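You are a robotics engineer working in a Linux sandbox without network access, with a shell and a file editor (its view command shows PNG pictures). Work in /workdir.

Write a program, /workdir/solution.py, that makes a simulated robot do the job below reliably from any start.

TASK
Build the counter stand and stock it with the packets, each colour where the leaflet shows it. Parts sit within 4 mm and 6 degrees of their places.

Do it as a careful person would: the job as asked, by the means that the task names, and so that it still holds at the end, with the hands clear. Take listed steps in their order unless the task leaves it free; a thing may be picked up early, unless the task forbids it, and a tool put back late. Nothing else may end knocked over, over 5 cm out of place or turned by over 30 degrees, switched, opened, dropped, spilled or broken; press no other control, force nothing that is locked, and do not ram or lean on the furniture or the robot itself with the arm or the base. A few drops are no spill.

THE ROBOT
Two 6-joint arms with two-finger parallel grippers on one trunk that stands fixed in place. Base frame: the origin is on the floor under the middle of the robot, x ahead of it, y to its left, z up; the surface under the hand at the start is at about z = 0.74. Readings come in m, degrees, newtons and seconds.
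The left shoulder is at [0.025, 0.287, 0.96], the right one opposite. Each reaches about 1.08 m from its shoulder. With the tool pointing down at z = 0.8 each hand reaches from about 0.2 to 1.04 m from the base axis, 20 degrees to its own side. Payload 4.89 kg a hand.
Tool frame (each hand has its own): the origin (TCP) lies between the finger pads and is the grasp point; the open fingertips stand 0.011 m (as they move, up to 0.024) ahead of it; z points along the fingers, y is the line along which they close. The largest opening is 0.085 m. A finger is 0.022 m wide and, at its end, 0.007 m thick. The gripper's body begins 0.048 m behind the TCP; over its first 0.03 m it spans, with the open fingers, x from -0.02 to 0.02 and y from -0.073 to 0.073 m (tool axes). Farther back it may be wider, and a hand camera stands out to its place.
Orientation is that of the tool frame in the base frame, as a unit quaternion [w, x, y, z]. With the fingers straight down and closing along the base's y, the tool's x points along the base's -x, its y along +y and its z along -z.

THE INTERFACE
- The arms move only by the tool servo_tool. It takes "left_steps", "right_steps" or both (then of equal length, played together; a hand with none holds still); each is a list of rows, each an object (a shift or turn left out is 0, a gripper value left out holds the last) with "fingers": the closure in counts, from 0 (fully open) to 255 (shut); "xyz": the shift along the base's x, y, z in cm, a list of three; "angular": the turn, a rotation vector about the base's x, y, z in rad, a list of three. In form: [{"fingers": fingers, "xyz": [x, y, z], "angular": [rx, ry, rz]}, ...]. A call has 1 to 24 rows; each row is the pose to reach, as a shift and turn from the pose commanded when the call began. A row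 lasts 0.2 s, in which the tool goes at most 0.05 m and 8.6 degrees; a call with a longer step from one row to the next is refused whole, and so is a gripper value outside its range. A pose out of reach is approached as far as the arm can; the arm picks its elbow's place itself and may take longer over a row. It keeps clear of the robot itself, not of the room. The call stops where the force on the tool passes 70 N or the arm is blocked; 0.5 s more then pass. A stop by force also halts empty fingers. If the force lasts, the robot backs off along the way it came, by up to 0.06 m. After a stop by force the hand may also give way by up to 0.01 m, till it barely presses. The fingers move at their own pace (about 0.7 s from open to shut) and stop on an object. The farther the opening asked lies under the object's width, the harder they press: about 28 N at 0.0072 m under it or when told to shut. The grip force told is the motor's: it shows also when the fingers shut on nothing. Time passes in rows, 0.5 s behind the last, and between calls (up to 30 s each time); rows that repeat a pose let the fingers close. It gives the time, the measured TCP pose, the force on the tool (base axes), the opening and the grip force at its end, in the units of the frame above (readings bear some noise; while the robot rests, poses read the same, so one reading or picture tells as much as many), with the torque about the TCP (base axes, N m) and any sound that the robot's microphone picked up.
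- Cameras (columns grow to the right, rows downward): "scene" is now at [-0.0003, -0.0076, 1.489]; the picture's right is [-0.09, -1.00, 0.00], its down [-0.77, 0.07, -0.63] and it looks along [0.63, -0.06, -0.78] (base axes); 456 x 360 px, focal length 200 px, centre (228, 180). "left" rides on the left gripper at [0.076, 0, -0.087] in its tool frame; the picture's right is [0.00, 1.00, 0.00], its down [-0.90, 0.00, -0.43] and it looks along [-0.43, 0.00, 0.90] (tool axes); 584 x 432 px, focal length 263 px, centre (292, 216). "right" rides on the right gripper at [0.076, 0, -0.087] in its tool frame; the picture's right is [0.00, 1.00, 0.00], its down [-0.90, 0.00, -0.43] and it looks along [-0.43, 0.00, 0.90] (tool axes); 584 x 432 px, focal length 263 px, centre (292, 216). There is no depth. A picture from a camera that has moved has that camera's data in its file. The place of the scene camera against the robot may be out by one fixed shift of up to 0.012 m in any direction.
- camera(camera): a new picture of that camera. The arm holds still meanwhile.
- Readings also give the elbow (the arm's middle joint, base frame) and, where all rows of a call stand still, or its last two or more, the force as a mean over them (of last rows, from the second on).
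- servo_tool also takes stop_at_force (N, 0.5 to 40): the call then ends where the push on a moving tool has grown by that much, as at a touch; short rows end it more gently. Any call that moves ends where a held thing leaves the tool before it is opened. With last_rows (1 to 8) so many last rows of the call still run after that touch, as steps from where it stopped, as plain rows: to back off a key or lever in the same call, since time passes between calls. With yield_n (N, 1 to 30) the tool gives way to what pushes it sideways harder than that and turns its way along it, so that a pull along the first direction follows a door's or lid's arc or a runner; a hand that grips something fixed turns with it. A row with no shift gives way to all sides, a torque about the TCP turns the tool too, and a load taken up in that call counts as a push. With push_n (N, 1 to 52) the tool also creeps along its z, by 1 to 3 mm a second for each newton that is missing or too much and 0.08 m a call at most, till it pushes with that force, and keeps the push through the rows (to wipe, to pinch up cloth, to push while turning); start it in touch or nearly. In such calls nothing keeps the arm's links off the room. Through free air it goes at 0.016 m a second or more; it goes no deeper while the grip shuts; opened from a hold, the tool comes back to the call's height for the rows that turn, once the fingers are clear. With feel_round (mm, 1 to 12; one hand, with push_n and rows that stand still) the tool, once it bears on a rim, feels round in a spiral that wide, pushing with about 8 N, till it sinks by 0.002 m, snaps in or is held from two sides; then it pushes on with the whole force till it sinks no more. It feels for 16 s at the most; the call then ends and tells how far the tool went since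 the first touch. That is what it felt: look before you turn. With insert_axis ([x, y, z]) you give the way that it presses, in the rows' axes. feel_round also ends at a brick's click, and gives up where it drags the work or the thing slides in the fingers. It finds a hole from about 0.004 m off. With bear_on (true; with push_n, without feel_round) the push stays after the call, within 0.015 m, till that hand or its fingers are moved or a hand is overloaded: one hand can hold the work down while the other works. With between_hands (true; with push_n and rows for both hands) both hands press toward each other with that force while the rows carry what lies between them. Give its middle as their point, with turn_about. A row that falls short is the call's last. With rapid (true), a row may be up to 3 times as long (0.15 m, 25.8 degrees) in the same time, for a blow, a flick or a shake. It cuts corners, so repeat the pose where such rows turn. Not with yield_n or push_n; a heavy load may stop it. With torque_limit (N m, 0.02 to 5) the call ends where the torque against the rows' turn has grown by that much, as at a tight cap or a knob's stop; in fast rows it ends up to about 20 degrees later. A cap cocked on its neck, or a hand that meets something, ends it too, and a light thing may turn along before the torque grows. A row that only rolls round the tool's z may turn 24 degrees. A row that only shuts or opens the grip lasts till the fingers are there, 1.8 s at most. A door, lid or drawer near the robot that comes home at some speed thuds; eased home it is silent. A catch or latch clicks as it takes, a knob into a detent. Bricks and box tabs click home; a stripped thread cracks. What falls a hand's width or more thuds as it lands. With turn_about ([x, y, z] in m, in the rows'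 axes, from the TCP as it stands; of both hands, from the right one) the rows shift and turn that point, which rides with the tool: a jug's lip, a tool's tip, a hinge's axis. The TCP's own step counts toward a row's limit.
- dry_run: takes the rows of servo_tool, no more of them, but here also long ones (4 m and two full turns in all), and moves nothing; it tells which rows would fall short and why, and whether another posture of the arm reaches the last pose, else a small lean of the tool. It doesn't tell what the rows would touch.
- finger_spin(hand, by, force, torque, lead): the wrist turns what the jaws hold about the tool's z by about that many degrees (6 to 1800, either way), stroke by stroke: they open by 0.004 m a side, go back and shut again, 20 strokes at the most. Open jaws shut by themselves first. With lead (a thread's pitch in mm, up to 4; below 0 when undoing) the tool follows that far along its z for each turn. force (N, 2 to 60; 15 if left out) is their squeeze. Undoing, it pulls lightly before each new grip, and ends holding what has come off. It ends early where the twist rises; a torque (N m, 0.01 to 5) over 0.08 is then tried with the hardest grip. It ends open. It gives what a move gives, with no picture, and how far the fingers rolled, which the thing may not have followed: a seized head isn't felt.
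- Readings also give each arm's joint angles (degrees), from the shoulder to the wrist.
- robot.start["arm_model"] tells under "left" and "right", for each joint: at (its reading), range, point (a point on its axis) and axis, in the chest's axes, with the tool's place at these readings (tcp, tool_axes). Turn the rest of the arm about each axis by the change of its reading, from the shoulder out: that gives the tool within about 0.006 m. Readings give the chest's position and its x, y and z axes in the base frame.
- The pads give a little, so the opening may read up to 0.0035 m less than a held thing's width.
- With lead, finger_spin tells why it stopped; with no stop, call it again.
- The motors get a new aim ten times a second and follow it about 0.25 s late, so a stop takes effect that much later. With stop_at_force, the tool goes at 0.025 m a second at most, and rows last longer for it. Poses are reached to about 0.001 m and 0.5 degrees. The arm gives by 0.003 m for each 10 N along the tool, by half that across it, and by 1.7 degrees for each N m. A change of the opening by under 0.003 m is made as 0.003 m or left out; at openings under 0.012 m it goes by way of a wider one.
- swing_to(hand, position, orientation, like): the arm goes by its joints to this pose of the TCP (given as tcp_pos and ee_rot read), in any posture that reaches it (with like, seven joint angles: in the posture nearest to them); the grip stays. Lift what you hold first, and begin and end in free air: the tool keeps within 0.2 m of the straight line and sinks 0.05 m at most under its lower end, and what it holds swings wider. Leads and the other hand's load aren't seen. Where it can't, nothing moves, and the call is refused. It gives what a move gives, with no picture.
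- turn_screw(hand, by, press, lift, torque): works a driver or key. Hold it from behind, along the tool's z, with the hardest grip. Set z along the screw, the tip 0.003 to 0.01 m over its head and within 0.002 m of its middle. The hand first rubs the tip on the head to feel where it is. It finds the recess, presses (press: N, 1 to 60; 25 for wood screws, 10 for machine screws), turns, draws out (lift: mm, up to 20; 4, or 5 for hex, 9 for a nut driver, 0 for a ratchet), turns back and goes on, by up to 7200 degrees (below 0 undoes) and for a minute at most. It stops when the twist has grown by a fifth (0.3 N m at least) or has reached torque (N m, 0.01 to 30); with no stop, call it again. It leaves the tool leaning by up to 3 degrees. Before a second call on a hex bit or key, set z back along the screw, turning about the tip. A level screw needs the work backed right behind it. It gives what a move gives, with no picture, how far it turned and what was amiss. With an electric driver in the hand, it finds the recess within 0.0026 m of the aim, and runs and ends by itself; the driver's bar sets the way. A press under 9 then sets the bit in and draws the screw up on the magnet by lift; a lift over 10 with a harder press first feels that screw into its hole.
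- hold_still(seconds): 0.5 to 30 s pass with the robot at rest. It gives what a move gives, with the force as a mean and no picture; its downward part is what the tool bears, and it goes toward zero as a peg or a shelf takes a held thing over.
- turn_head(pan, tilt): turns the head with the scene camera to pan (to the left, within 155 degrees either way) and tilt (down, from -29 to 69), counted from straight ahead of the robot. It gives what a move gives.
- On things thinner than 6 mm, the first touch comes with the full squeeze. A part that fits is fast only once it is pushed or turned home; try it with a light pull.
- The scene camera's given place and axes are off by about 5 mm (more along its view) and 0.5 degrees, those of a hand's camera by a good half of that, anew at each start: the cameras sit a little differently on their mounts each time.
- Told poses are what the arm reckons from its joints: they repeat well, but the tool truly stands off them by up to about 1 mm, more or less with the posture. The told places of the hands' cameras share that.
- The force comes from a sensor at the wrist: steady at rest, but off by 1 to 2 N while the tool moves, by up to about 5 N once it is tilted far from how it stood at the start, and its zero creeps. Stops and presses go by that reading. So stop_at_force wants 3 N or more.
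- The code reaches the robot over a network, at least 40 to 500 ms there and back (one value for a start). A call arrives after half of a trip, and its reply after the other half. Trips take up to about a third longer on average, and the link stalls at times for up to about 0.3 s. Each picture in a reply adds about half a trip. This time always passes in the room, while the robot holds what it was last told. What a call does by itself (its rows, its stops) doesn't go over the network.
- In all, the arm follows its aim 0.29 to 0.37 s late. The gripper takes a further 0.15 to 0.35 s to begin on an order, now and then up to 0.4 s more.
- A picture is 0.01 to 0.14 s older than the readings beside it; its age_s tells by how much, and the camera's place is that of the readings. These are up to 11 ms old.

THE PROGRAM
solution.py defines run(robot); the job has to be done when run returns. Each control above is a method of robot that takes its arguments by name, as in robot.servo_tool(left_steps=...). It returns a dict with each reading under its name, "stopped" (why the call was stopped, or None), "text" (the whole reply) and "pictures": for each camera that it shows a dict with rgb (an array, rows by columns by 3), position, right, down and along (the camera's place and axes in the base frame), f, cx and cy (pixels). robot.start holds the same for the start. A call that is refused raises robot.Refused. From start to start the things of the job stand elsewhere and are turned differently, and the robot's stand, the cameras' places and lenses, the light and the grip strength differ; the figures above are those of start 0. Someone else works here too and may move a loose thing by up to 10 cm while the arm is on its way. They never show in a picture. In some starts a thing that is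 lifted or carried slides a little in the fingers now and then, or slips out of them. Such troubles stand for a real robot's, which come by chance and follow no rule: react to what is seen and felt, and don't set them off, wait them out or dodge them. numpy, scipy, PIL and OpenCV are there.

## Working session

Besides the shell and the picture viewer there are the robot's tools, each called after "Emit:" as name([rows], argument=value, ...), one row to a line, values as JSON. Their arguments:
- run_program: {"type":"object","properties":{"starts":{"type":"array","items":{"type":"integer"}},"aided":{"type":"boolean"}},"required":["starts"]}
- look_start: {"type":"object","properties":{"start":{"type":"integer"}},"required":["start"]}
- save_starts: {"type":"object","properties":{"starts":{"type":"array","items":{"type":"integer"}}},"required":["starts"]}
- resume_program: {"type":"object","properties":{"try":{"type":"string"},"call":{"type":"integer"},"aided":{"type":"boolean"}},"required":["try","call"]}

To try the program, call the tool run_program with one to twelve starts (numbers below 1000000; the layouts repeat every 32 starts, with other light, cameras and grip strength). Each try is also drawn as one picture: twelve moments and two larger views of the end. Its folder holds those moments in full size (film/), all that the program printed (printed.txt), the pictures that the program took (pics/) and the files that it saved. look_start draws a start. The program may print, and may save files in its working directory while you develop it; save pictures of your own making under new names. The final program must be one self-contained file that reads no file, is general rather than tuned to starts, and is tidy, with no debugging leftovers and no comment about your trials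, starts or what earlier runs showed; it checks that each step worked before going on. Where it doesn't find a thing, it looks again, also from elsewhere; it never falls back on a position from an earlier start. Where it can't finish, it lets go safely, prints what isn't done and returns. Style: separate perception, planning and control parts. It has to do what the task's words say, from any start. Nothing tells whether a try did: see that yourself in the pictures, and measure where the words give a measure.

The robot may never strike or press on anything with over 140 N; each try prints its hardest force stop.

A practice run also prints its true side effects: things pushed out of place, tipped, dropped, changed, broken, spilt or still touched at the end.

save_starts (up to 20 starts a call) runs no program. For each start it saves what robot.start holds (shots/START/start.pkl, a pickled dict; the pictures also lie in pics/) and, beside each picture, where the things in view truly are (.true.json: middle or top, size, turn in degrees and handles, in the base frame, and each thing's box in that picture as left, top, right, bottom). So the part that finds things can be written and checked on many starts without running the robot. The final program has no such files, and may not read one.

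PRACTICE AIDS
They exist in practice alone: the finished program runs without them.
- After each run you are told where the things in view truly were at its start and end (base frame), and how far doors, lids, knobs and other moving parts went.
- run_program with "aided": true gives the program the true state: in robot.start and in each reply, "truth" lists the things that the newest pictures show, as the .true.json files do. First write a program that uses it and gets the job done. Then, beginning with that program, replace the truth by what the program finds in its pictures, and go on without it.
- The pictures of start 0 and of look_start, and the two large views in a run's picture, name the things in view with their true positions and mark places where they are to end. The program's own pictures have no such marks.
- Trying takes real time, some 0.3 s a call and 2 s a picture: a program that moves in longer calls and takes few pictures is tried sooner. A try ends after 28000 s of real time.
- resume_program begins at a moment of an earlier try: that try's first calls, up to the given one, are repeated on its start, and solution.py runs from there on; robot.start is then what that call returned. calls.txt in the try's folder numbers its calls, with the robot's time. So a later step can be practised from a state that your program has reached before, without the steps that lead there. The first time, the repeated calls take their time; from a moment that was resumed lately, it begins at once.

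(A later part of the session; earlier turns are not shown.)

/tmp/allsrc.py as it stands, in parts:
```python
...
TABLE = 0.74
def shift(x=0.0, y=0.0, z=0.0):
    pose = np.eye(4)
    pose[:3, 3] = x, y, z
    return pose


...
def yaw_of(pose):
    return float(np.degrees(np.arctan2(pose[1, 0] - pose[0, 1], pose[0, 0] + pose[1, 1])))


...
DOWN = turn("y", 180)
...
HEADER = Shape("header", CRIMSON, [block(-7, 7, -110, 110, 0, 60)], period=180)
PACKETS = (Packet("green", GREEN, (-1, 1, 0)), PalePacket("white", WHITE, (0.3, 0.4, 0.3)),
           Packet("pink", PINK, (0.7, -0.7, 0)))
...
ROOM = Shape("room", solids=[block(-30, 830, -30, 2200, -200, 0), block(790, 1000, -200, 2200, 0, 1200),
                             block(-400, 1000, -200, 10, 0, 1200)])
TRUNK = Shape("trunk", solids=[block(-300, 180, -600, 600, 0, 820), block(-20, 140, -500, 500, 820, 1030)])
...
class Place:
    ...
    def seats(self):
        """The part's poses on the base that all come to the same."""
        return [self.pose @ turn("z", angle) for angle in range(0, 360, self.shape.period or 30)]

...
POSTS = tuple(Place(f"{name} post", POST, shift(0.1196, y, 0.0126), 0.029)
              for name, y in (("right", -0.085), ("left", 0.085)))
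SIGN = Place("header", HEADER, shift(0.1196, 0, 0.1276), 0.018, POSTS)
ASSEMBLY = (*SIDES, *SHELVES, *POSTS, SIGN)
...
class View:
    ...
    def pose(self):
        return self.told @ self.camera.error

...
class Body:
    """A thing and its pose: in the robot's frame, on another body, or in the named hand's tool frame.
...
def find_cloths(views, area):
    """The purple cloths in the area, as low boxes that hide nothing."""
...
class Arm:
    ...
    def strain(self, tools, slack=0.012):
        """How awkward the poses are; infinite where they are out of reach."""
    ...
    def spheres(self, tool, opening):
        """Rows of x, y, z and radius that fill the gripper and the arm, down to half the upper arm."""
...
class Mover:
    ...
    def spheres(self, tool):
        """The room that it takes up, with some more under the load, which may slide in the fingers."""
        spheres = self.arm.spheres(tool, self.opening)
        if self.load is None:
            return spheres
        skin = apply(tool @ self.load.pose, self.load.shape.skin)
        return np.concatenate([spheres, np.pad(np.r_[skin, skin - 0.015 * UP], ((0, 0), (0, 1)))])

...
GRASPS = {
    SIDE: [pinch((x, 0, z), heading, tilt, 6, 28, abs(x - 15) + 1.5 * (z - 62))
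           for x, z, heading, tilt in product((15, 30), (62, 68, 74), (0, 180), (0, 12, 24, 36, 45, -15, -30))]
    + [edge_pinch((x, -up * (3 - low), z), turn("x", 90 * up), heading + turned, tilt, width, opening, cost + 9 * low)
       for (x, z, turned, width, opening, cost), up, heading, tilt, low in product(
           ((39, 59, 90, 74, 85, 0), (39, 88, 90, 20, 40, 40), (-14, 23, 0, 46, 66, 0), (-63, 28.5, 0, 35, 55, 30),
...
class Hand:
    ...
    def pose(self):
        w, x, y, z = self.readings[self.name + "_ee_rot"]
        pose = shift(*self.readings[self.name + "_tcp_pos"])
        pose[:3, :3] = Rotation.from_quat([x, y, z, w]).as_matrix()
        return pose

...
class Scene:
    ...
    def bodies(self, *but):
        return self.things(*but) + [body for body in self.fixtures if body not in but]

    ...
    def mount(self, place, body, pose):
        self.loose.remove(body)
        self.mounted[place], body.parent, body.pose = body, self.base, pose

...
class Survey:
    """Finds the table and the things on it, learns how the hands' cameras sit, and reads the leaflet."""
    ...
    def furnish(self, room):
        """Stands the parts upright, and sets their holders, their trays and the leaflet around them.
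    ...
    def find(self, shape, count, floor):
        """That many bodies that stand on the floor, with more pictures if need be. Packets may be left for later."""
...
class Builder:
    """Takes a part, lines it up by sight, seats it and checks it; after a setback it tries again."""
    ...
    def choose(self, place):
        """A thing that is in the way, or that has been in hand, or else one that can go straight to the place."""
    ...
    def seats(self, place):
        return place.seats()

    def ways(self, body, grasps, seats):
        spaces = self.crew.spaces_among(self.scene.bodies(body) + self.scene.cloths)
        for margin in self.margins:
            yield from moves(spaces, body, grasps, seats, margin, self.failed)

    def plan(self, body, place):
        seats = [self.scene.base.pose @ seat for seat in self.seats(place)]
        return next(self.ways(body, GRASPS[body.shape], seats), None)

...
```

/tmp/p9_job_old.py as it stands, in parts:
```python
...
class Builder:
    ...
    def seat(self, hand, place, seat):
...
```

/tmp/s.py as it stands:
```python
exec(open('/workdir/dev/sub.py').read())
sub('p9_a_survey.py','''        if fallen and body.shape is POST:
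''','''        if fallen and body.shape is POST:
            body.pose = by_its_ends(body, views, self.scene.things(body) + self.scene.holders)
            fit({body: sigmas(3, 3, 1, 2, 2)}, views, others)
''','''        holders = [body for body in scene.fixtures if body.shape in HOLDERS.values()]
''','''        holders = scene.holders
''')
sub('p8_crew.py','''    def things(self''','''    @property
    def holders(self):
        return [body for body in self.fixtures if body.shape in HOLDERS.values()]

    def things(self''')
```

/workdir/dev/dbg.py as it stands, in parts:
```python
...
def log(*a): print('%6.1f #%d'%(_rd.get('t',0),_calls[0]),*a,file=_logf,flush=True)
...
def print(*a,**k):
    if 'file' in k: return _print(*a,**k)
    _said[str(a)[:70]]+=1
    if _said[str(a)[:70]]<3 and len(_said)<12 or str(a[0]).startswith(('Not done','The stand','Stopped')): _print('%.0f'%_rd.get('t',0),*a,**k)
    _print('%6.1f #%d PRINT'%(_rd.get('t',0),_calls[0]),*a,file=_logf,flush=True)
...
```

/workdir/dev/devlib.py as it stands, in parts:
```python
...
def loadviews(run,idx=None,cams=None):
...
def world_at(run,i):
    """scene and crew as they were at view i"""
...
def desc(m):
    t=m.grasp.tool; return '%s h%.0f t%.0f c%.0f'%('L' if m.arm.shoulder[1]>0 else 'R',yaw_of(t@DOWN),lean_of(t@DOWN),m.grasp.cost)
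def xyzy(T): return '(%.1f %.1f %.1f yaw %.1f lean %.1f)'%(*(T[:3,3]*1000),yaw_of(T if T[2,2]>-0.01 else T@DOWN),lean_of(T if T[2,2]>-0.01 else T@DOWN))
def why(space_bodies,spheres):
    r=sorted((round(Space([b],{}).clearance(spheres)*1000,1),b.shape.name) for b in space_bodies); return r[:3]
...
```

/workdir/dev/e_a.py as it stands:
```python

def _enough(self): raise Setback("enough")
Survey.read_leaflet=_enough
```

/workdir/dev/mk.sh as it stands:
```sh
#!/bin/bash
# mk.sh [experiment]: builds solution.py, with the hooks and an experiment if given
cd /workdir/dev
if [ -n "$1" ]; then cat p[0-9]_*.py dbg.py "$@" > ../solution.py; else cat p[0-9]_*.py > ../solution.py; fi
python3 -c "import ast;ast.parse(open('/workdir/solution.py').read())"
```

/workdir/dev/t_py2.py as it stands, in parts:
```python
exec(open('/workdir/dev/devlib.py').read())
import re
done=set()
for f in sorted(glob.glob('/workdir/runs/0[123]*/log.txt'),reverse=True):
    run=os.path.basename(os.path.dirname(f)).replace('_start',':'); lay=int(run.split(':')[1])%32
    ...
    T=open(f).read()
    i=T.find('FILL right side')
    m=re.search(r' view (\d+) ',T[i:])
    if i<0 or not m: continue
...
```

```bash
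cd /workdir/dev; cat > t_py3.py <<'E'
exec(open('/workdir/dev/devlib.py').read())
import re
for f in sorted(glob.glob('/workdir/runs/0[123]*/log.txt'),reverse=True):
    run=os.path.basename(os.path.dirname(f)).replace('_start',':'); lay=int(run.split(':')[1])%32
    if lay not in (8,2,12): continue
    T=open(f).read()
    i=T.find('FILL right side')
    m=re.search(r' view (\d+) ',T[i:])
    if i<0 or not m: continue
    try:
        scene,crew,v=world_at(run,int(m.group(1)))
        V0,_=loadviews(run,list(range(11))); scene.cloths=find_cloths(list(V0.values()),scene.area)
        su=Survey(crew); pk=[b for b in scene.loose if b.shape in PACKETS]; scene.loose=[b for b in scene.loose if b not in pk]
        su.furnish([Body(ROOM, shift(*scene.corner, TABLE)), Body(TRUNK, shift())]); scene.loose+=pk
    except Exception as e: continue
    b=Builder(crew,su); b.places=ASSEMBLY
    print(run,lay,xyzy(scene.base.pose))
    for pl in ASSEMBLY:
        p=b.choose(pl); mv=b.plan(p,pl)
        if pl is SIGN and lay==8 or pl is POSTS[0] and lay!=8:
            S=[scene.base.pose@s for s in pl.seats()]
            print('  ',xyzy(p.pose),mv and desc(mv),[(desc(m),round(float(m.arm.strain(m.seat@m.grasp.tool)+m.arm.strain(p.pose@m.grasp.tool)))) for m in islice(b.ways(p,GRASPS[p.shape],S[:1]),4)])
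            if pl is SIGN and not mv:
                for g in GRASPS[HEADER][:28]:
                    a=crew.hands[1].arm
                    print('     ',yaw_of(g.tool@DOWN),g.cost,[(round(float(min(a.strain(T_@g.tool),999))),why(scene.bodies(p)+scene.cloths,a.spheres(T_@g.tool,g.opening))[0]) for T_ in (p.pose,S[0])])
        scene.mount(pl,p,pl.pose)
E
python3 t_py3.py | cut -c1-200 | head -70
```

```text
037:450 2 (717.1 -114.4 740.7 yaw -5.0 lean 0.1)
   (820.4 295.5 743.7 yaw -2.0 lean 0.0) L h0 t42 c52 [('L h-60 t30 c40', 23), ('L h-90 t54 c64', 34), ('L h-90 t45 c192', 34), ('L h-90 t45 c206', 34)]
030:108 12 (758.3 -58.7 740.4 yaw -1.5 lean 0.1)
   (882.5 350.3 743.7 yaw -0.9 lean 0.0) L h0 t42 c42 [('L h-60 t30 c40', 24), ('L h0 t30 c40', 30), ('L h-90 t54 c64', 37), ('L h-90 t45 c192', 36)]
027:108 12 (758.3 -58.8 740.6 yaw -1.5 lean 0.1)
   (882.4 350.3 743.7 yaw -0.9 lean 0.0) L h0 t42 c42 [('L h-60 t30 c40', 24), ('L h0 t30 c40', 29), ('L h-90 t54 c64', 37), ('L h-90 t45 c192', 36)]
026:136 8 (804.9 48.3 740.2 yaw 0.1 lean 0.0)
   (956.3 -265.4 743.7 yaw 0.4 lean 0.0) None []
      89.99999999999999 0.0 [(34, (15.5, 'leaflet')), (999, (45.7, 'trunk'))]
      89.99999999999999 15.0 [(28, (13.9, 'tray')), (999, (54.2, 'shelf'))]
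      89.99999999999999 30.0 [(25, (-10.5, 'room')), (999, (53.7, 'shelf'))]
      89.99999999999999 42.0 [(26, (-47.0, 'room')), (999, (38.8, 'post'))]
      89.99999999999999 22.5 [(999, (13.9, 'tray')), (999, (33.0, 'trunk'))]
      89.99999999999999 45.0 [(999, (12.1, 'leaflet')), (999, (21.8, 'trunk'))]
      89.99999999999999 63.0 [(999, (8.1, 'leaflet')), (999, (14.4, 'trunk'))]
      -89.99999999999999 0.0 [(34, (15.5, 'leaflet')), (999, (45.7, 'trunk'))]
      -89.99999999999999 15.0 [(999, (13.9, 'tray')), (999, (33.0, 'trunk'))]
      -89.99999999999999 30.0 [(999, (12.1, 'leaflet')), (999, (21.8, 'trunk'))]
      -89.99999999999999 42.0 [(999, (8.1, 'leaflet')), (999, (14.4, 'trunk'))]
      -89.99999999999999 22.5 [(28, (13.9, 'tray')), (999, (54.2, 'shelf'))]
      -89.99999999999999 45.0 [(25, (-10.5, 'room')), (999, (53.7, 'shelf'))]
      -89.99999999999999 63.0 [(25, (-47.0, 'room')), (999, (50.8, 'post'))]
      89.99999999999999 21.0 [(31, (15.3, 'leaflet')), (999, (45.4, 'post'))]
      89.99999999999999 36.0 [(27, (13.9, 'tray')), (999, (48.5, 'post'))]
      89.99999999999999 51.0 [(25, (-36.7, 'room')), (999, (50.3, 'post'))]
      89.99999999999999 63.0 [(28, (-73.0, 'room')), (999, (48.4, 'post'))]
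      89.99999999999999 43.5 [(999, (13.9, 'tray')), (999, (38.9, 'trunk'))]
      89.99999999999999 66.0 [(999, (11.9, 'leaflet')), (999, (27.7, 'trunk'))]
      89.99999999999999 84.0 [(999, (7.9, 'leaflet')), (999, (20.3, 'trunk'))]
      -89.99999999999999 21.0 [(31, (15.3, 'leaflet')), (999, (45.4, 'post'))]
      -89.99999999999999 36.0 [(999, (13.9, 'tray')), (999, (38.9, 'trunk'))]
      -89.99999999999999 51.0 [(999, (11.9, 'leaflet')), (999, (27.7, 'trunk'))]
      -89.99999999999999 63.0 [(999, (7.9, 'leaflet')), (999, (20.3, 'trunk'))]
      -89.99999999999999 43.5 [(27, (13.9, 'tray')), (999, (48.5, 'post'))]
      -89.99999999999999 66.0 [(25, (-36.7, 'room')), (999, (50.3, 'post'))]
      -89.99999999999999 84.0 [(26, (-73.0, 'room')), (999, (48.4, 'post'))]
025:108 12 (758.3 -58.7 740.6 yaw -1.5 lean 0.1)
   (882.4 350.2 743.7 yaw -0.9 lean 0.0) L h0 t42 c42 [('L h-60 t30 c40', 24), ('L h0 t30 c40', 29), ('L h-90 t54 c64', 37), ('L h-90 t45 c192', 36)]
025:104 8 (804.5 48.5 740.7 yaw 0.0 lean 0.1)
   (955.4 -265.2 743.7 yaw 0.0 lean 0.0) None []
      89.99999999999999 0.0 [(33, (15.5, 'leaflet')), (999, (45.6, 'trunk'))]
      89.99999999999999 15.0 [(27, (13.9, 'tray')), (999, (54.2, 'shelf'))]
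      89.99999999999999 30.0 [(24, (11.9, 'leaflet')), (999, (53.7, 'shelf'))]
      89.99999999999999 42.0 [(25, (-21.7, 'room')), (999, (38.8, 'post'))]
      89.99999999999999 22.5 [(999, (13.9, 'tray')), (999, (32.8, 'trunk'))]
      89.99999999999999 45.0 [(999, (11.9, 'leaflet')), (999, (21.7, 'trunk'))]
      89.99999999999999 63.0 [(999, (7.8, 'leaflet')), (999, (14.3, 'trunk'))]
      -89.99999999999999 0.0 [(33, (15.5, 'leaflet')), (999, (45.6, 'trunk'))]
      -89.99999999999999 15.0 [(999, (13.9, 'tray')), (999, (32.8, 'trunk'))]
      -89.99999999999999 30.0 [(999, (11.9, 'leaflet')), (999, (21.7, 'trunk'))]
      -89.99999999999999 42.0 [(999, (7.8, 'leaflet')), (999, (14.3, 'trunk'))]
      -89.99999999999999 22.5 [(27, (13.9, 'tray')), (999, (54.2, 'shelf'))]
      -89.99999999999999 45.0 [(24, (11.9, 'leaflet')), (999, (53.7, 'shelf'))]
      -89.99999999999999 63.0 [(24, (-21.7, 'room')), (999, (50.8, 'post'))]
      89.99999999999999 21.0 [(30, (15.5, 'leaflet')), (999, (45.4, 'post'))]
      89.99999999999999 36.0 [(26, (13.9, 'tray')), (999, (48.5, 'post'))]
      89.99999999999999 51.0 [(24, (-11.4, 'room')), (999, (50.3, 'post'))]
      89.99999999999999 63.0 [(27, (-47.7, 'room')), (999, (48.4, 'post'))]
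      89.99999999999999 43.5 [(999, (13.9, 'tray')), (999, (38.8, 'trunk'))]
      89.99999999999999 66.0 [(999, (11.9, 'leaflet')), (999, (27.6, 'trunk'))]
      89.99999999999999 84.0 [(999, (7.7, 'leaflet')), (999, (20.2, 'trunk'))]
      -89.99999999999999 21.0 [(30, (15.5, 'leaflet')), (999, (45.4, 'post'))]
      -89.99999999999999 36.0 [(999, (13.9, 'tray')), (999, (38.8, 'trunk'))]
      -89.99999999999999 51.0 [(999, (11.9, 'leaflet')), (999, (27.6, 'trunk'))]
      -89.99999999999999 63.0 [(999, (7.7, 'leaflet')), (999, (20.2, 'trunk'))]
      -89.99999999999999 43.5 [(26, (13.9, 'tray')), (999, (48.5, 'post'))]
      -89.99999999999999 66.0 [(24, (-11.4, 'room')), (999, (50.3, 'post'))]
      -89.99999999999999 84.0 [(25, (-47.7, 'room')), (999, (48.4, 'post'))]
021:98 2 (717.0 -114.2 740.7 yaw -5.0 lean 0.1)
   (819.9 295.7 743.7 yaw -1.9 lean 0.0) L h0 t42 c52 [('L h-90 t54 c64', 34), ('L h-60 t30 c40', 23), ('L h-90 t54 c64', 34), ('L h-90 t45 c192', 34)]
```

```bash
cd /workdir/dev; ./mk.sh e_a.py; echo $((5216%32))
```

```text
0
```

Emit:
run_program(starts=[5216,5217,5219,5222,5224,5226,5229,5232,5233,5234,5246,5247])

```text
start 5216: the program ran to its end; ended at 510 s after 225 calls; force stops 0; side effects: none; picture: runs/040_start5216/film.png
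truly, at the start (base frame, m): stand base middle [0.655, -0.115, 0.761], turned -90.0 degrees; stepped side middle [0.629, 0.338, 0.791], turned -93.0 degrees; pocket shelf middle [0.682, 0.211, 0.751], turned -3.0 degrees; sign post middle [0.779, 0.329, 0.81], turned -93.0 degrees; stepped side middle [0.627, 0.298, 0.791], turned -93.0 degrees; pocket shelf middle [0.676, 0.108, 0.751], turned -3.0 degrees; sign post middle [0.777, 0.289, 0.81], turned -93.0 degrees; header sign middle [0.805, -0.415, 0.774], turned -90.0 degrees; shop packet middle [0.566, -0.396, 0.753], turned -75.0 degrees; shop packet middle [0.729, -0.33, 0.753], turned -90.0 degrees; shop packet middle [0.386, -0.392, 0.749], turned -100.0 degrees; shop packet middle [0.647, -0.5, 0.753], turned -95.0 degrees; shop packet middle [0.479, -0.327, 0.749], turned -1.0 degrees; shop packet middle [0.647, -0.415, 0.753], turned -85.0 degrees; shop packet middle [0.729, -0.5, 0.753], turned -95.0 degrees; shop packet middle [0.647, -0.33, 0.753], turned -90.0 degrees
truly, at the end (base frame, m): stand base middle [0.655, -0.115, 0.761], turned -90.0 degrees; stepped side middle [0.678, 0.002, 0.79], turned -90.0 degrees; pocket shelf middle [0.717, -0.116, 0.831], turned -90.0 degrees; sign post middle [0.775, -0.03, 0.82], turned -89.0 degrees; stepped side middle [0.678, -0.232, 0.79], turned -90.0 degrees; pocket shelf middle [0.639, -0.115, 0.796], turned -90.0 degrees; sign post middle [0.775, -0.2, 0.82], turned -90.0 degrees; header sign middle [0.774, -0.114, 0.899], turned -91.0 degrees; shop packet middle [0.566, -0.396, 0.753], turned -75.0 degrees; shop packet middle [0.729, -0.33, 0.753], turned -90.0 degrees; shop packet middle [0.386, -0.392, 0.749], turned -100.0 degrees; shop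 packet middle [0.647, -0.5, 0.753], turned -95.0 degrees; shop packet middle [0.479, -0.327, 0.749], turned -1.0 degrees; shop packet middle [0.647, -0.415, 0.753], turned -85.0 degrees; shop packet middle [0.729, -0.5, 0.753], turned -95.0 degrees; shop packet middle [0.647, -0.33, 0.753], turned -90.0 degrees
508 Stopped: enough.
508 Not done: packets

start 5217: the program ran to its end; ended at 481 s after 259 calls; force stops 0; side effects: none; picture: runs/040_start5217/film.png
truly, at the start (base frame, m): stand base middle [0.663, -0.065, 0.761], turned -88.0 degrees; stepped side middle [0.613, 0.382, 0.791], turned -89.0 degrees; pocket shelf middle [0.674, 0.258, 0.751], turned 1.0 degrees; sign post middle [0.763, 0.383, 0.81], turned -89.0 degrees; stepped side middle [0.614, 0.342, 0.791], turned -89.0 degrees; pocket shelf middle [0.675, 0.155, 0.751], turned 1.0 degrees; sign post middle [0.764, 0.343, 0.81], turned -89.0 degrees; header sign middle [0.805, -0.365, 0.774], turned -90.0 degrees; shop packet middle [0.486, -0.47, 0.749], turned -180.0 degrees; shop packet middle [0.729, -0.28, 0.753], turned -90.0 degrees; shop packet middle [0.565, -0.365, 0.753], turned -85.0 degrees; shop packet middle [0.647, -0.45, 0.753], turned -95.0 degrees; shop packet middle [0.481, -0.379, 0.75], turned 25.0 degrees; shop packet middle [0.647, -0.365, 0.753], turned -85.0 degrees; shop packet middle [0.729, -0.45, 0.753], turned -95.0 degrees; shop packet middle [0.647, -0.28, 0.753], turned -90.0 degrees
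truly, at the end (base frame, m): stand base middle [0.663, -0.066, 0.761], turned -88.0 degrees; stepped side middle [0.683, 0.051, 0.79], turned -88.0 degrees; pocket shelf middle [0.725, -0.065, 0.831], turned -88.0 degrees; sign post middle [0.781, 0.023, 0.82], turned -89.0 degrees; stepped side middle [0.69, -0.182, 0.79], turned -88.0 degrees; pocket shelf middle [0.648, -0.067, 0.796], turned -88.0 degrees; sign post middle [0.786, -0.147, 0.82], turned -88.0 degrees; header sign middle [0.782, -0.062, 0.899], turned -88.0 degrees; shop packet middle [0.729, -0.28, 0.753], turned -90.0 degrees; shop packet middle [0.565, -0.365, 0.753], turned -85.0 degrees; shop packet middle [0.647, -0.45, 0.753], turned -95.0 degrees; shop packet middle [0.48, -0.379, 0.75], turned 25.0 degrees; shop packet middle [0.647, -0.365, 0.753], turned -85.0 degrees; shop packet middle [0.729, -0.45, 0.753], turned -95.0 degrees; shop packet middle [0.647, -0.28, 0.753], turned -90.0 degrees; shop packet middle [0.729, -0.365, 0.753], turned -85.0 degrees
232 upper shelf: the shelf is not where it was
481 Stopped: enough.
481 Not done: packets

start 5219: the program ran to its end; ended at 467 s after 218 calls; force stops 0; side effects: none; picture: runs/040_start5219/film.png
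truly, at the start (base frame, m): stand base middle [0.755, -0.015, 0.761], turned -90.0 degrees; stepped side middle [0.722, 0.429, 0.791], turned -92.0 degrees; pocket shelf middle [0.778, 0.304, 0.751], turned -2.0 degrees; sign post middle [0.872, 0.425, 0.81], turned -92.0 degrees; stepped side middle [0.721, 0.389, 0.791], turned -92.0 degrees; pocket shelf middle [0.775, 0.201, 0.751], turned -2.0 degrees; sign post middle [0.871, 0.385, 0.81], turned -92.0 degrees; header sign middle [0.905, -0.315, 0.774], turned -90.0 degrees; shop packet middle [0.665, -0.4, 0.753], turned -95.0 degrees; shop packet middle [0.829, -0.23, 0.753], turned -90.0 degrees; shop packet middle [0.583, -0.238, 0.751], turned 134.0 degrees; shop packet middle [0.747, -0.4, 0.753], turned -95.0 degrees; shop packet middle [0.541, -0.384, 0.749], turned 122.0 degrees; shop packet middle [0.747, -0.315, 0.753], turned -85.0 degrees; shop packet middle [0.829, -0.4, 0.753], turned -95.0 degrees; shop packet middle [0.747, -0.23, 0.753], turned -90.0 degrees
truly, at the end (base frame, m): stand base middle [0.755, -0.015, 0.761], turned -90.0 degrees; stepped side middle [0.779, 0.102, 0.79], turned -90.0 degrees; pocket shelf middle [0.818, -0.015, 0.831], turned -90.0 degrees; sign post middle [0.875, 0.071, 0.82], turned -90.0 degrees; stepped side middle [0.779, -0.132, 0.79], turned -90.0 degrees; pocket shelf middle [0.74, -0.016, 0.796], turned -90.0 degrees; sign post middle [0.875, -0.101, 0.82], turned -91.0 degrees; header sign middle [0.874, -0.015, 0.899], turned -90.0 degrees; shop packet middle [0.829, -0.23, 0.753], turned -90.0 degrees; shop packet middle [0.583, -0.238, 0.751], turned 134.0 degrees; shop packet middle [0.747, -0.315, 0.753], turned -85.0 degrees; shop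 packet middle [0.829, -0.4, 0.753], turned -95.0 degrees; shop packet middle [0.747, -0.23, 0.753], turned -90.0 degrees; shop packet middle [0.829, -0.315, 0.753], turned -85.0 degrees; napkin middle [1.008, 0.024, 0.761], its own corners [[1.115, -0.015, 0.741], [1.066, 0.087, 0.741], [1.042, 0.093, 0.741], [0.883, -0.068, 0.756]], 26% lying open; shop packet tray middle [0.775, -0.315, 0.747], turned -90.0 degrees
466 Stopped: enough.
466 Not done: packets

start 5222: the program ran to its end; ended at 488 s after 232 calls; force stops 0; side effects: none; picture: runs/040_start5222/film.png
truly, at the start (base frame, m): stand base middle [0.755, -0.165, 0.761], turned -90.0 degrees; stepped side middle [0.743, 0.289, 0.791], turned -94.0 degrees; pocket shelf middle [0.794, 0.161, 0.751], turned -4.0 degrees; sign post middle [0.893, 0.278, 0.81], turned -94.0 degrees; stepped side middle [0.74, 0.249, 0.791], turned -94.0 degrees; pocket shelf middle [0.786, 0.058, 0.751], turned -4.0 degrees; sign post middle [0.89, 0.238, 0.81], turned -94.0 degrees; header sign middle [0.905, -0.465, 0.774], turned -90.0 degrees; shop packet middle [0.552, -0.511, 0.749], turned -97.0 degrees; shop packet middle [0.829, -0.379, 0.753], turned -90.0 degrees; shop packet middle [0.584, -0.378, 0.75], turned 15.0 degrees; shop packet middle [0.747, -0.549, 0.753], turned -95.0 degrees; shop packet middle [0.665, -0.379, 0.753], turned -90.0 degrees; shop packet middle [0.747, -0.464, 0.753], turned -85.0 degrees; shop packet middle [0.829, -0.549, 0.753], turned -95.0 degrees; shop packet middle [0.747, -0.379, 0.753], turned -90.0 degrees
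truly, at the end (base frame, m): stand base middle [0.755, -0.165, 0.761], turned -90.0 degrees; stepped side middle [0.778, -0.048, 0.79], turned -90.0 degrees; pocket shelf middle [0.816, -0.165, 0.831], turned -90.0 degrees; sign post middle [0.875, -0.08, 0.82], turned -90.0 degrees; stepped side middle [0.778, -0.282, 0.79], turned -90.0 degrees; pocket shelf middle [0.738, -0.164, 0.796], turned -90.0 degrees; sign post middle [0.875, -0.25, 0.82], turned -90.0 degrees; header sign middle [0.874, -0.165, 0.899], turned -90.0 degrees; shop packet middle [0.829, -0.379, 0.753], turned -90.0 degrees; shop packet middle [0.584, -0.378, 0.75], turned 15.0 degrees; shop packet middle [0.747, -0.549, 0.753], turned -95.0 degrees; shop packet middle [0.665, -0.379, 0.753], turned -90.0 degrees; shop packet middle [0.747, -0.464, 0.753], turned -85.0 degrees; shop packet middle [0.829, -0.549, 0.753], turned -95.0 degrees; shop packet middle [0.747, -0.379, 0.753], turned -90.0 degrees; shop packet middle [0.829, -0.464, 0.753], turned -85.0 degrees
487 Stopped: enough.
487 Not done: packets

start 5224: the program ran to its end; ended at 518 s after 260 calls; force stops 0; side effects: none; picture: runs/040_start5224/film.png
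truly, at the start (base frame, m): stand base middle [0.805, 0.048, 0.761], turned -90.0 degrees; stepped side middle [0.76, 0.487, 0.791], turned -90.0 degrees; pocket shelf middle [0.82, 0.363, 0.751], turned 0.0 degrees; sign post middle [0.91, 0.487, 0.81], turned -90.0 degrees; stepped side middle [0.76, 0.447, 0.791], turned -90.0 degrees; pocket shelf middle [0.842, 0.256, 0.751], turned 2.0 degrees; sign post middle [0.91, 0.447, 0.81], turned -90.0 degrees; header sign middle [0.955, -0.265, 0.774], turned -90.0 degrees; shop packet middle [0.509, -0.215, 0.749], turned -142.0 degrees; shop packet middle [0.879, -0.18, 0.753], turned -90.0 degrees; shop packet middle [0.712, -0.284, 0.753], turned -97.0 degrees; shop packet middle [0.797, -0.35, 0.753], turned -95.0 degrees; shop packet middle [0.674, -0.429, 0.75], turned -178.0 degrees; shop packet middle [0.797, -0.265, 0.753], turned -85.0 degrees; shop packet middle [0.879, -0.35, 0.753], turned -95.0 degrees; shop packet middle [0.797, -0.18, 0.753], turned -90.0 degrees
truly, at the end (base frame, m): stand base middle [0.804, 0.048, 0.761], turned -90.0 degrees; stepped side middle [0.827, 0.165, 0.79], turned -90.0 degrees; pocket shelf middle [0.866, 0.048, 0.831], turned -90.0 degrees; sign post middle [0.924, 0.133, 0.82], turned -90.0 degrees; stepped side middle [0.827, -0.069, 0.79], turned -90.0 degrees; pocket shelf middle [0.788, 0.048, 0.796], turned -90.0 degrees; sign post middle [0.924, -0.037, 0.82], turned -90.0 degrees; header sign middle [0.923, 0.048, 0.899], turned -90.0 degrees; shop packet middle [0.509, -0.215, 0.749], turned -142.0 degrees; shop packet middle [0.879, -0.18, 0.753], turned -90.0 degrees; shop packet middle [0.712, -0.284, 0.753], turned -97.0 degrees; shop packet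 middle [0.797, -0.35, 0.753], turned -95.0 degrees; shop packet middle [0.674, -0.429, 0.75], turned -178.0 degrees; shop packet middle [0.797, -0.265, 0.753], turned -85.0 degrees; shop packet middle [0.879, -0.35, 0.753], turned -95.0 degrees; shop packet middle [0.797, -0.18, 0.753], turned -90.0 degrees
518 Stopped: enough.
518 Not done: packets

start 5226: the program ran to its end; ended at 462 s after 223 calls; force stops 0; side effects: none; picture: runs/040_start5226/film.png
truly, at the start (base frame, m): stand base middle [0.605, -0.065, 0.761], turned -90.0 degrees; stepped side middle [0.589, 0.391, 0.791], turned -90.0 degrees; pocket shelf middle [0.649, 0.267, 0.751], turned 0.0 degrees; sign post middle [0.739, 0.391, 0.81], turned -90.0 degrees; stepped side middle [0.589, 0.351, 0.791], turned -90.0 degrees; pocket shelf middle [0.649, 0.164, 0.751], turned 0.0 degrees; sign post middle [0.739, 0.351, 0.81], turned -90.0 degrees; header sign middle [0.755, -0.365, 0.774], turned -90.0 degrees; shop packet middle [0.414, -0.424, 0.749], turned -34.0 degrees; shop packet middle [0.677, -0.266, 0.753], turned 175.0 degrees; shop packet middle [0.515, -0.365, 0.753], turned -85.0 degrees; shop packet middle [0.597, -0.45, 0.753], turned -95.0 degrees; shop packet middle [0.403, -0.313, 0.749], turned 119.0 degrees; shop packet middle [0.597, -0.365, 0.753], turned -85.0 degrees; shop packet middle [0.679, -0.45, 0.753], turned -95.0 degrees; shop packet middle [0.597, -0.28, 0.753], turned -90.0 degrees
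truly, at the end (base frame, m): stand base middle [0.605, -0.065, 0.761], turned -90.0 degrees; stepped side middle [0.629, 0.052, 0.79], turned -90.0 degrees; pocket shelf middle [0.668, -0.066, 0.831], turned -90.0 degrees; sign post middle [0.725, 0.02, 0.82], turned -90.0 degrees; stepped side middle [0.628, -0.182, 0.79], turned -90.0 degrees; pocket shelf middle [0.589, -0.065, 0.796], turned -90.0 degrees; sign post middle [0.725, -0.15, 0.82], turned -89.0 degrees; header sign middle [0.724, -0.064, 0.899], turned -90.0 degrees; shop packet middle [0.414, -0.424, 0.749], turned -34.0 degrees; shop packet middle [0.677, -0.266, 0.753], turned 175.0 degrees; shop packet middle [0.515, -0.365, 0.753], turned -85.0 degrees; shop packet middle [0.597, -0.45, 0.753], turned -95.0 degrees; shop packet middle [0.403, -0.313, 0.749], turned 119.0 degrees; shop packet middle [0.597, -0.365, 0.753], turned -85.0 degrees; shop packet middle [0.679, -0.45, 0.753], turned -95.0 degrees; shop packet middle [0.597, -0.28, 0.753], turned -90.0 degrees
461 Stopped: enough.
461 Not done: packets

start 5229: the program ran to its end; ended at 554 s after 255 calls; force stops 0; side effects: none; picture: runs/040_start5229/film.png
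truly, at the start (base frame, m): stand base middle [0.662, -0.12, 0.761], turned -92.0 degrees; stepped side middle [0.61, 0.337, 0.791], turned -90.0 degrees; pocket shelf middle [0.67, 0.213, 0.751], turned 0.0 degrees; sign post middle [0.76, 0.337, 0.81], turned -90.0 degrees; stepped side middle [0.61, 0.297, 0.791], turned -90.0 degrees; pocket shelf middle [0.67, 0.11, 0.751], turned 0.0 degrees; sign post middle [0.76, 0.297, 0.81], turned -90.0 degrees; header sign middle [0.805, -0.415, 0.774], turned -90.0 degrees; shop packet middle [0.439, -0.333, 0.749], turned -64.0 degrees; shop packet middle [0.729, -0.316, 0.753], turned 114.0 degrees; shop packet middle [0.479, -0.526, 0.749], turned -4.0 degrees; shop packet middle [0.647, -0.499, 0.753], turned -95.0 degrees; shop packet middle [0.565, -0.329, 0.753], turned -90.0 degrees; shop packet middle [0.647, -0.414, 0.753], turned -85.0 degrees; shop packet middle [0.729, -0.499, 0.753], turned -95.0 degrees; shop packet middle [0.647, -0.329, 0.753], turned -90.0 degrees
truly, at the end (base frame, m): stand base middle [0.662, -0.119, 0.761], turned -92.0 degrees; stepped side middle [0.689, -0.003, 0.79], turned -92.0 degrees; pocket shelf middle [0.723, -0.121, 0.831], turned 88.0 degrees; sign post middle [0.785, -0.039, 0.82], turned -92.0 degrees; stepped side middle [0.681, -0.237, 0.79], turned -92.0 degrees; pocket shelf middle [0.646, -0.119, 0.796], turned -92.0 degrees; sign post middle [0.779, -0.208, 0.82], turned -77.0 degrees; header sign middle [0.781, -0.123, 0.899], turned -92.0 degrees; shop packet middle [0.439, -0.333, 0.749], turned -64.0 degrees; shop packet middle [0.729, -0.316, 0.753], turned 114.0 degrees; shop packet middle [0.647, -0.499, 0.753], turned -95.0 degrees; shop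 packet middle [0.565, -0.33, 0.753], turned -90.0 degrees; shop packet middle [0.647, -0.414, 0.753], turned -85.0 degrees; shop packet middle [0.729, -0.499, 0.753], turned -95.0 degrees; shop packet middle [0.647, -0.329, 0.753], turned -90.0 degrees; shop packet middle [0.729, -0.414, 0.753], turned -85.0 degrees
262 upper shelf: the shelf is not where it was
553 Stopped: enough.
553 Not done: packets

start 5232: the program ran to its end; ended at 443 s after 234 calls; force stops 0; side effects: none; picture: runs/040_start5232/film.png
truly, at the start (base frame, m): stand base middle [0.605, -0.154, 0.761], turned -90.0 degrees; stepped side middle [0.568, 0.288, 0.791], turned -90.0 degrees; pocket shelf middle [0.627, 0.164, 0.751], turned 0.0 degrees; sign post middle [0.718, 0.287, 0.81], turned -90.0 degrees; stepped side middle [0.568, 0.248, 0.791], turned -90.0 degrees; pocket shelf middle [0.626, 0.061, 0.751], turned 0.0 degrees; sign post middle [0.718, 0.247, 0.81], turned -90.0 degrees; header sign middle [0.755, -0.465, 0.774], turned -90.0 degrees; shop packet middle [0.429, -0.459, 0.75], turned -72.0 degrees; shop packet middle [0.679, -0.379, 0.753], turned -90.0 degrees; shop packet middle [0.321, -0.54, 0.749], turned -136.0 degrees; shop packet middle [0.597, -0.549, 0.753], turned -95.0 degrees; shop packet middle [0.515, -0.411, 0.753], turned 101.0 degrees; shop packet middle [0.597, -0.464, 0.753], turned -85.0 degrees; shop packet middle [0.679, -0.549, 0.753], turned -95.0 degrees; shop packet middle [0.597, -0.379, 0.753], turned -90.0 degrees
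truly, at the end (base frame, m): stand base middle [0.605, -0.155, 0.761], turned -90.0 degrees; stepped side middle [0.628, -0.037, 0.79], turned -90.0 degrees; pocket shelf middle [0.668, -0.154, 0.831], turned -90.0 degrees; sign post middle [0.724, -0.069, 0.82], turned -91.0 degrees; stepped side middle [0.629, -0.272, 0.79], turned -89.0 degrees; pocket shelf middle [0.59, -0.154, 0.796], turned -90.0 degrees; sign post middle [0.725, -0.239, 0.82], turned -90.0 degrees; header sign middle [0.725, -0.154, 0.899], turned -90.0 degrees; shop packet middle [0.429, -0.459, 0.75], turned -72.0 degrees; shop packet middle [0.679, -0.379, 0.753], turned -90.0 degrees; shop packet middle [0.321, -0.54, 0.749], turned -136.0 degrees; shop packet middle [0.597, -0.549, 0.753], turned -95.0 degrees; shop packet middle [0.515, -0.411, 0.753], turned 101.0 degrees; shop packet middle [0.597, -0.464, 0.753], turned -85.0 degrees; shop packet middle [0.679, -0.549, 0.753], turned -95.0 degrees; shop packet middle [0.597, -0.379, 0.753], turned -90.0 degrees
443 Stopped: enough.
443 Not done: packets

start 5233: the program ran to its end; ended at 415 s after 219 calls; force stops 0; side effects: none; picture: runs/040_start5233/film.png
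truly, at the start (base frame, m): stand base middle [0.714, -0.015, 0.761], turned -90.0 degrees; stepped side middle [0.66, 0.437, 0.791], turned -90.0 degrees; pocket shelf middle [0.72, 0.313, 0.751], turned 0.0 degrees; sign post middle [0.81, 0.437, 0.81], turned -90.0 degrees; stepped side middle [0.66, 0.397, 0.791], turned -90.0 degrees; pocket shelf middle [0.72, 0.21, 0.751], turned 0.0 degrees; sign post middle [0.81, 0.397, 0.81], turned -90.0 degrees; header sign middle [0.855, -0.315, 0.774], turned -90.0 degrees; shop packet middle [0.608, -0.483, 0.75], turned 103.0 degrees; shop packet middle [0.779, -0.23, 0.753], turned -90.0 degrees; shop packet middle [0.454, -0.371, 0.749], turned 69.0 degrees; shop packet middle [0.707, -0.413, 0.753], turned 179.0 degrees; shop packet middle [0.615, -0.23, 0.753], turned -90.0 degrees; shop packet middle [0.697, -0.315, 0.753], turned -85.0 degrees; shop packet middle [0.794, -0.415, 0.753], turned -20.0 degrees; shop packet middle [0.697, -0.23, 0.753], turned -90.0 degrees
truly, at the end (base frame, m): stand base middle [0.715, -0.015, 0.761], turned -90.0 degrees; stepped side middle [0.739, 0.101, 0.79], turned -90.0 degrees; pocket shelf middle [0.777, -0.016, 0.831], turned -91.0 degrees; sign post middle [0.835, 0.069, 0.82], turned -90.0 degrees; stepped side middle [0.737, -0.133, 0.79], turned -90.0 degrees; pocket shelf middle [0.699, -0.016, 0.796], turned -91.0 degrees; sign post middle [0.833, -0.102, 0.82], turned -92.0 degrees; header sign middle [0.833, -0.017, 0.899], turned -90.0 degrees; shop packet middle [0.779, -0.23, 0.753], turned -90.0 degrees; shop packet middle [0.615, -0.23, 0.753], turned -90.0 degrees; shop packet middle [0.697, -0.23, 0.753], turned -90.0 degrees; shop packet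 middle [0.779, -0.315, 0.753], turned -85.0 degrees; napkin middle [0.957, 0.025, 0.761], its own corners [[1.065, -0.015, 0.741], [1.016, 0.087, 0.741], [0.989, 0.105, 0.743], [0.833, -0.068, 0.755]], 26% lying open; shop packet tray middle [0.725, -0.315, 0.747], turned -90.0 degrees; counter stand leaflet middle [0.985, -0.36, 0.873], turned -90.0 degrees; stand parts tray middle [0.72, 0.315, 0.753], turned -90.0 degrees
414 Stopped: enough.
414 Not done: packets

start 5234: the program ran to its end; ended at 461 s after 227 calls; force stops 0; side effects: none; picture: runs/040_start5234/film.png
truly, at the start (base frame, m): stand base middle [0.655, -0.165, 0.761], turned -90.0 degrees; stepped side middle [0.607, 0.283, 0.791], turned -89.0 degrees; pocket shelf middle [0.693, 0.162, 0.751], turned 2.0 degrees; sign post middle [0.757, 0.287, 0.81], turned -89.0 degrees; stepped side middle [0.608, 0.243, 0.791], turned -89.0 degrees; pocket shelf middle [0.672, 0.058, 0.751], turned 1.0 degrees; sign post middle [0.758, 0.247, 0.81], turned -89.0 degrees; header sign middle [0.805, -0.465, 0.774], turned -90.0 degrees; shop packet middle [0.565, -0.55, 0.753], turned -95.0 degrees; shop packet middle [0.729, -0.38, 0.753], turned -90.0 degrees; shop packet middle [0.565, -0.465, 0.753], turned -85.0 degrees; shop packet middle [0.647, -0.55, 0.753], turned -95.0 degrees; shop packet middle [0.551, -0.374, 0.753], turned -150.0 degrees; shop packet middle [0.647, -0.465, 0.753], turned -85.0 degrees; shop packet middle [0.742, -0.565, 0.753], turned -97.0 degrees; shop packet middle [0.647, -0.38, 0.753], turned -90.0 degrees
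truly, at the end (base frame, m): stand base middle [0.655, -0.165, 0.761], turned -90.0 degrees; stepped side middle [0.678, -0.048, 0.79], turned -90.0 degrees; pocket shelf middle [0.717, -0.165, 0.831], turned -90.0 degrees; sign post middle [0.775, -0.08, 0.82], turned -89.0 degrees; stepped side middle [0.678, -0.282, 0.79], turned -90.0 degrees; pocket shelf middle [0.639, -0.165, 0.796], turned -90.0 degrees; sign post middle [0.774, -0.25, 0.82], turned -90.0 degrees; header sign middle [0.774, -0.165, 0.899], turned -90.0 degrees; shop packet middle [0.729, -0.38, 0.753], turned -90.0 degrees; shop packet middle [0.565, -0.465, 0.753], turned -85.0 degrees; shop packet middle [0.647, -0.55, 0.753], turned -95.0 degrees; shop packet middle [0.551, -0.374, 0.753], turned -150.0 degrees; shop packet middle [0.647, -0.465, 0.753], turned -85.0 degrees; shop packet middle [0.742, -0.565, 0.753], turned -97.0 degrees; shop packet middle [0.647, -0.38, 0.753], turned -90.0 degrees; shop packet middle [0.739, -0.46, 0.753], turned 69.0 degrees
460 Stopped: enough.
460 Not done: packets

start 5246: the program ran to its end; ended at 416 s after 225 calls; force stops 0; side effects: none; picture: runs/040_start5246/film.png
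truly, at the start (base frame, m): stand base middle [0.705, -0.165, 0.761], turned -90.0 degrees; stepped side middle [0.66, 0.287, 0.791], turned -90.0 degrees; pocket shelf middle [0.72, 0.163, 0.751], turned 0.0 degrees; sign post middle [0.81, 0.287, 0.81], turned -90.0 degrees; stepped side middle [0.66, 0.247, 0.791], turned -90.0 degrees; pocket shelf middle [0.72, 0.06, 0.751], turned 0.0 degrees; sign post middle [0.81, 0.247, 0.81], turned -90.0 degrees; header sign middle [0.855, -0.465, 0.774], turned -90.0 degrees; shop packet middle [0.615, -0.549, 0.753], turned -95.0 degrees; shop packet middle [0.779, -0.379, 0.753], turned -90.0 degrees; shop packet middle [0.532, -0.379, 0.749], turned -10.0 degrees; shop packet middle [0.697, -0.549, 0.753], turned -95.0 degrees; shop packet middle [0.493, -0.565, 0.749], turned 167.0 degrees; shop packet middle [0.697, -0.464, 0.753], turned -85.0 degrees; shop packet middle [0.779, -0.549, 0.753], turned -95.0 degrees; shop packet middle [0.671, -0.363, 0.753], turned -24.0 degrees
truly, at the end (base frame, m): stand base middle [0.705, -0.165, 0.761], turned -90.0 degrees; stepped side middle [0.728, -0.048, 0.79], turned -90.0 degrees; pocket shelf middle [0.768, -0.165, 0.831], turned -90.0 degrees; sign post middle [0.825, -0.079, 0.82], turned -91.0 degrees; stepped side middle [0.729, -0.282, 0.79], turned -90.0 degrees; pocket shelf middle [0.689, -0.165, 0.796], turned -90.0 degrees; sign post middle [0.825, -0.25, 0.82], turned -91.0 degrees; header sign middle [0.825, -0.164, 0.899], turned -91.0 degrees; shop packet middle [0.779, -0.379, 0.753], turned -90.0 degrees; shop packet middle [0.532, -0.379, 0.749], turned -10.0 degrees; shop packet middle [0.697, -0.549, 0.753], turned -95.0 degrees; shop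 packet middle [0.697, -0.464, 0.753], turned -85.0 degrees; shop packet middle [0.779, -0.549, 0.753], turned -95.0 degrees; shop packet middle [0.671, -0.363, 0.753], turned -24.0 degrees; shop packet middle [0.779, -0.464, 0.753], turned -85.0 degrees; napkin middle [0.958, -0.125, 0.761], its own corners [[1.065, -0.164, 0.741], [1.016, -0.062, 0.741], [0.992, -0.056, 0.741], [0.833, -0.218, 0.756]], 26% lying open
416 Stopped: enough.
416 Not done: packets

start 5247: the program ran to its end; ended at 424 s after 228 calls; force stops 0; side effects: none; picture: runs/040_start5247/film.png
truly, at the start (base frame, m): stand base middle [0.705, -0.115, 0.761], turned -90.0 degrees; stepped side middle [0.696, 0.341, 0.791], turned -93.0 degrees; pocket shelf middle [0.75, 0.214, 0.751], turned -3.0 degrees; sign post middle [0.846, 0.333, 0.81], turned -93.0 degrees; stepped side middle [0.694, 0.301, 0.791], turned -93.0 degrees; pocket shelf middle [0.744, 0.111, 0.751], turned -3.0 degrees; sign post middle [0.844, 0.293, 0.81], turned -93.0 degrees; header sign middle [0.855, -0.415, 0.774], turned -90.0 degrees; shop packet middle [0.418, -0.43, 0.749], turned 85.0 degrees; shop packet middle [0.779, -0.329, 0.753], turned -90.0 degrees; shop packet middle [0.514, -0.441, 0.749], turned 146.0 degrees; shop packet middle [0.697, -0.499, 0.753], turned -95.0 degrees; shop packet middle [0.511, -0.336, 0.749], turned 97.0 degrees; shop packet middle [0.697, -0.414, 0.753], turned -85.0 degrees; shop packet middle [0.671, -0.324, 0.753], turned -157.0 degrees; shop packet middle [0.779, -0.414, 0.753], turned -85.0 degrees
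truly, at the end (base frame, m): stand base middle [0.705, -0.115, 0.761], turned -90.0 degrees; stepped side middle [0.728, 0.002, 0.79], turned -90.0 degrees; pocket shelf middle [0.767, -0.115, 0.831], turned -90.0 degrees; sign post middle [0.824, -0.029, 0.82], turned -90.0 degrees; stepped side middle [0.729, -0.232, 0.79], turned -90.0 degrees; pocket shelf middle [0.689, -0.115, 0.796], turned -90.0 degrees; sign post middle [0.825, -0.199, 0.82], turned -90.0 degrees; header sign middle [0.824, -0.114, 0.899], turned -90.0 degrees; shop packet middle [0.779, -0.329, 0.753], turned -90.0 degrees; shop packet middle [0.697, -0.499, 0.753], turned -95.0 degrees; shop packet middle [0.511, -0.336, 0.749], turned 97.0 degrees; shop packet middle [0.697, -0.414, 0.753], turned -85.0 degrees; shop packet middle [0.779, -0.499, 0.753], turned -95.0 degrees; shop packet middle [0.671, -0.324, 0.753], turned -157.0 degrees; shop packet middle [0.779, -0.414, 0.753], turned -85.0 degrees; napkin middle [0.958, -0.075, 0.761], its own corners [[1.065, -0.114, 0.741], [1.016, -0.012, 0.741], [0.992, -0.006, 0.741], [0.833, -0.168, 0.756]], 26% lying open
423 Stopped: enough.
423 Not done: packets
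```

```bash
cd /workdir/dev; cat mk.sh; ./mk.sh; wc -l ../solution.py; awk 'length>120' ../solution.py | head; grep -n -i "dbg\|debug\|truth\|open(\|\.save\|imwrite" ../solution.py | head -20; python3 -m py_compile ../solution.py && echo ok
```

```text
#!/bin/bash
# mk.sh [experiment]: builds solution.py, with the hooks and an experiment if given
cd /workdir/dev
if [ -n "$1" ]; then cat p[0-9]_*.py dbg.py "$@" > ../solution.py; else cat p[0-9]_*.py > ../solution.py; fi
python3 -c "import ast;ast.parse(open('/workdir/solution.py').read())"
2531 ../solution.py
ok
```

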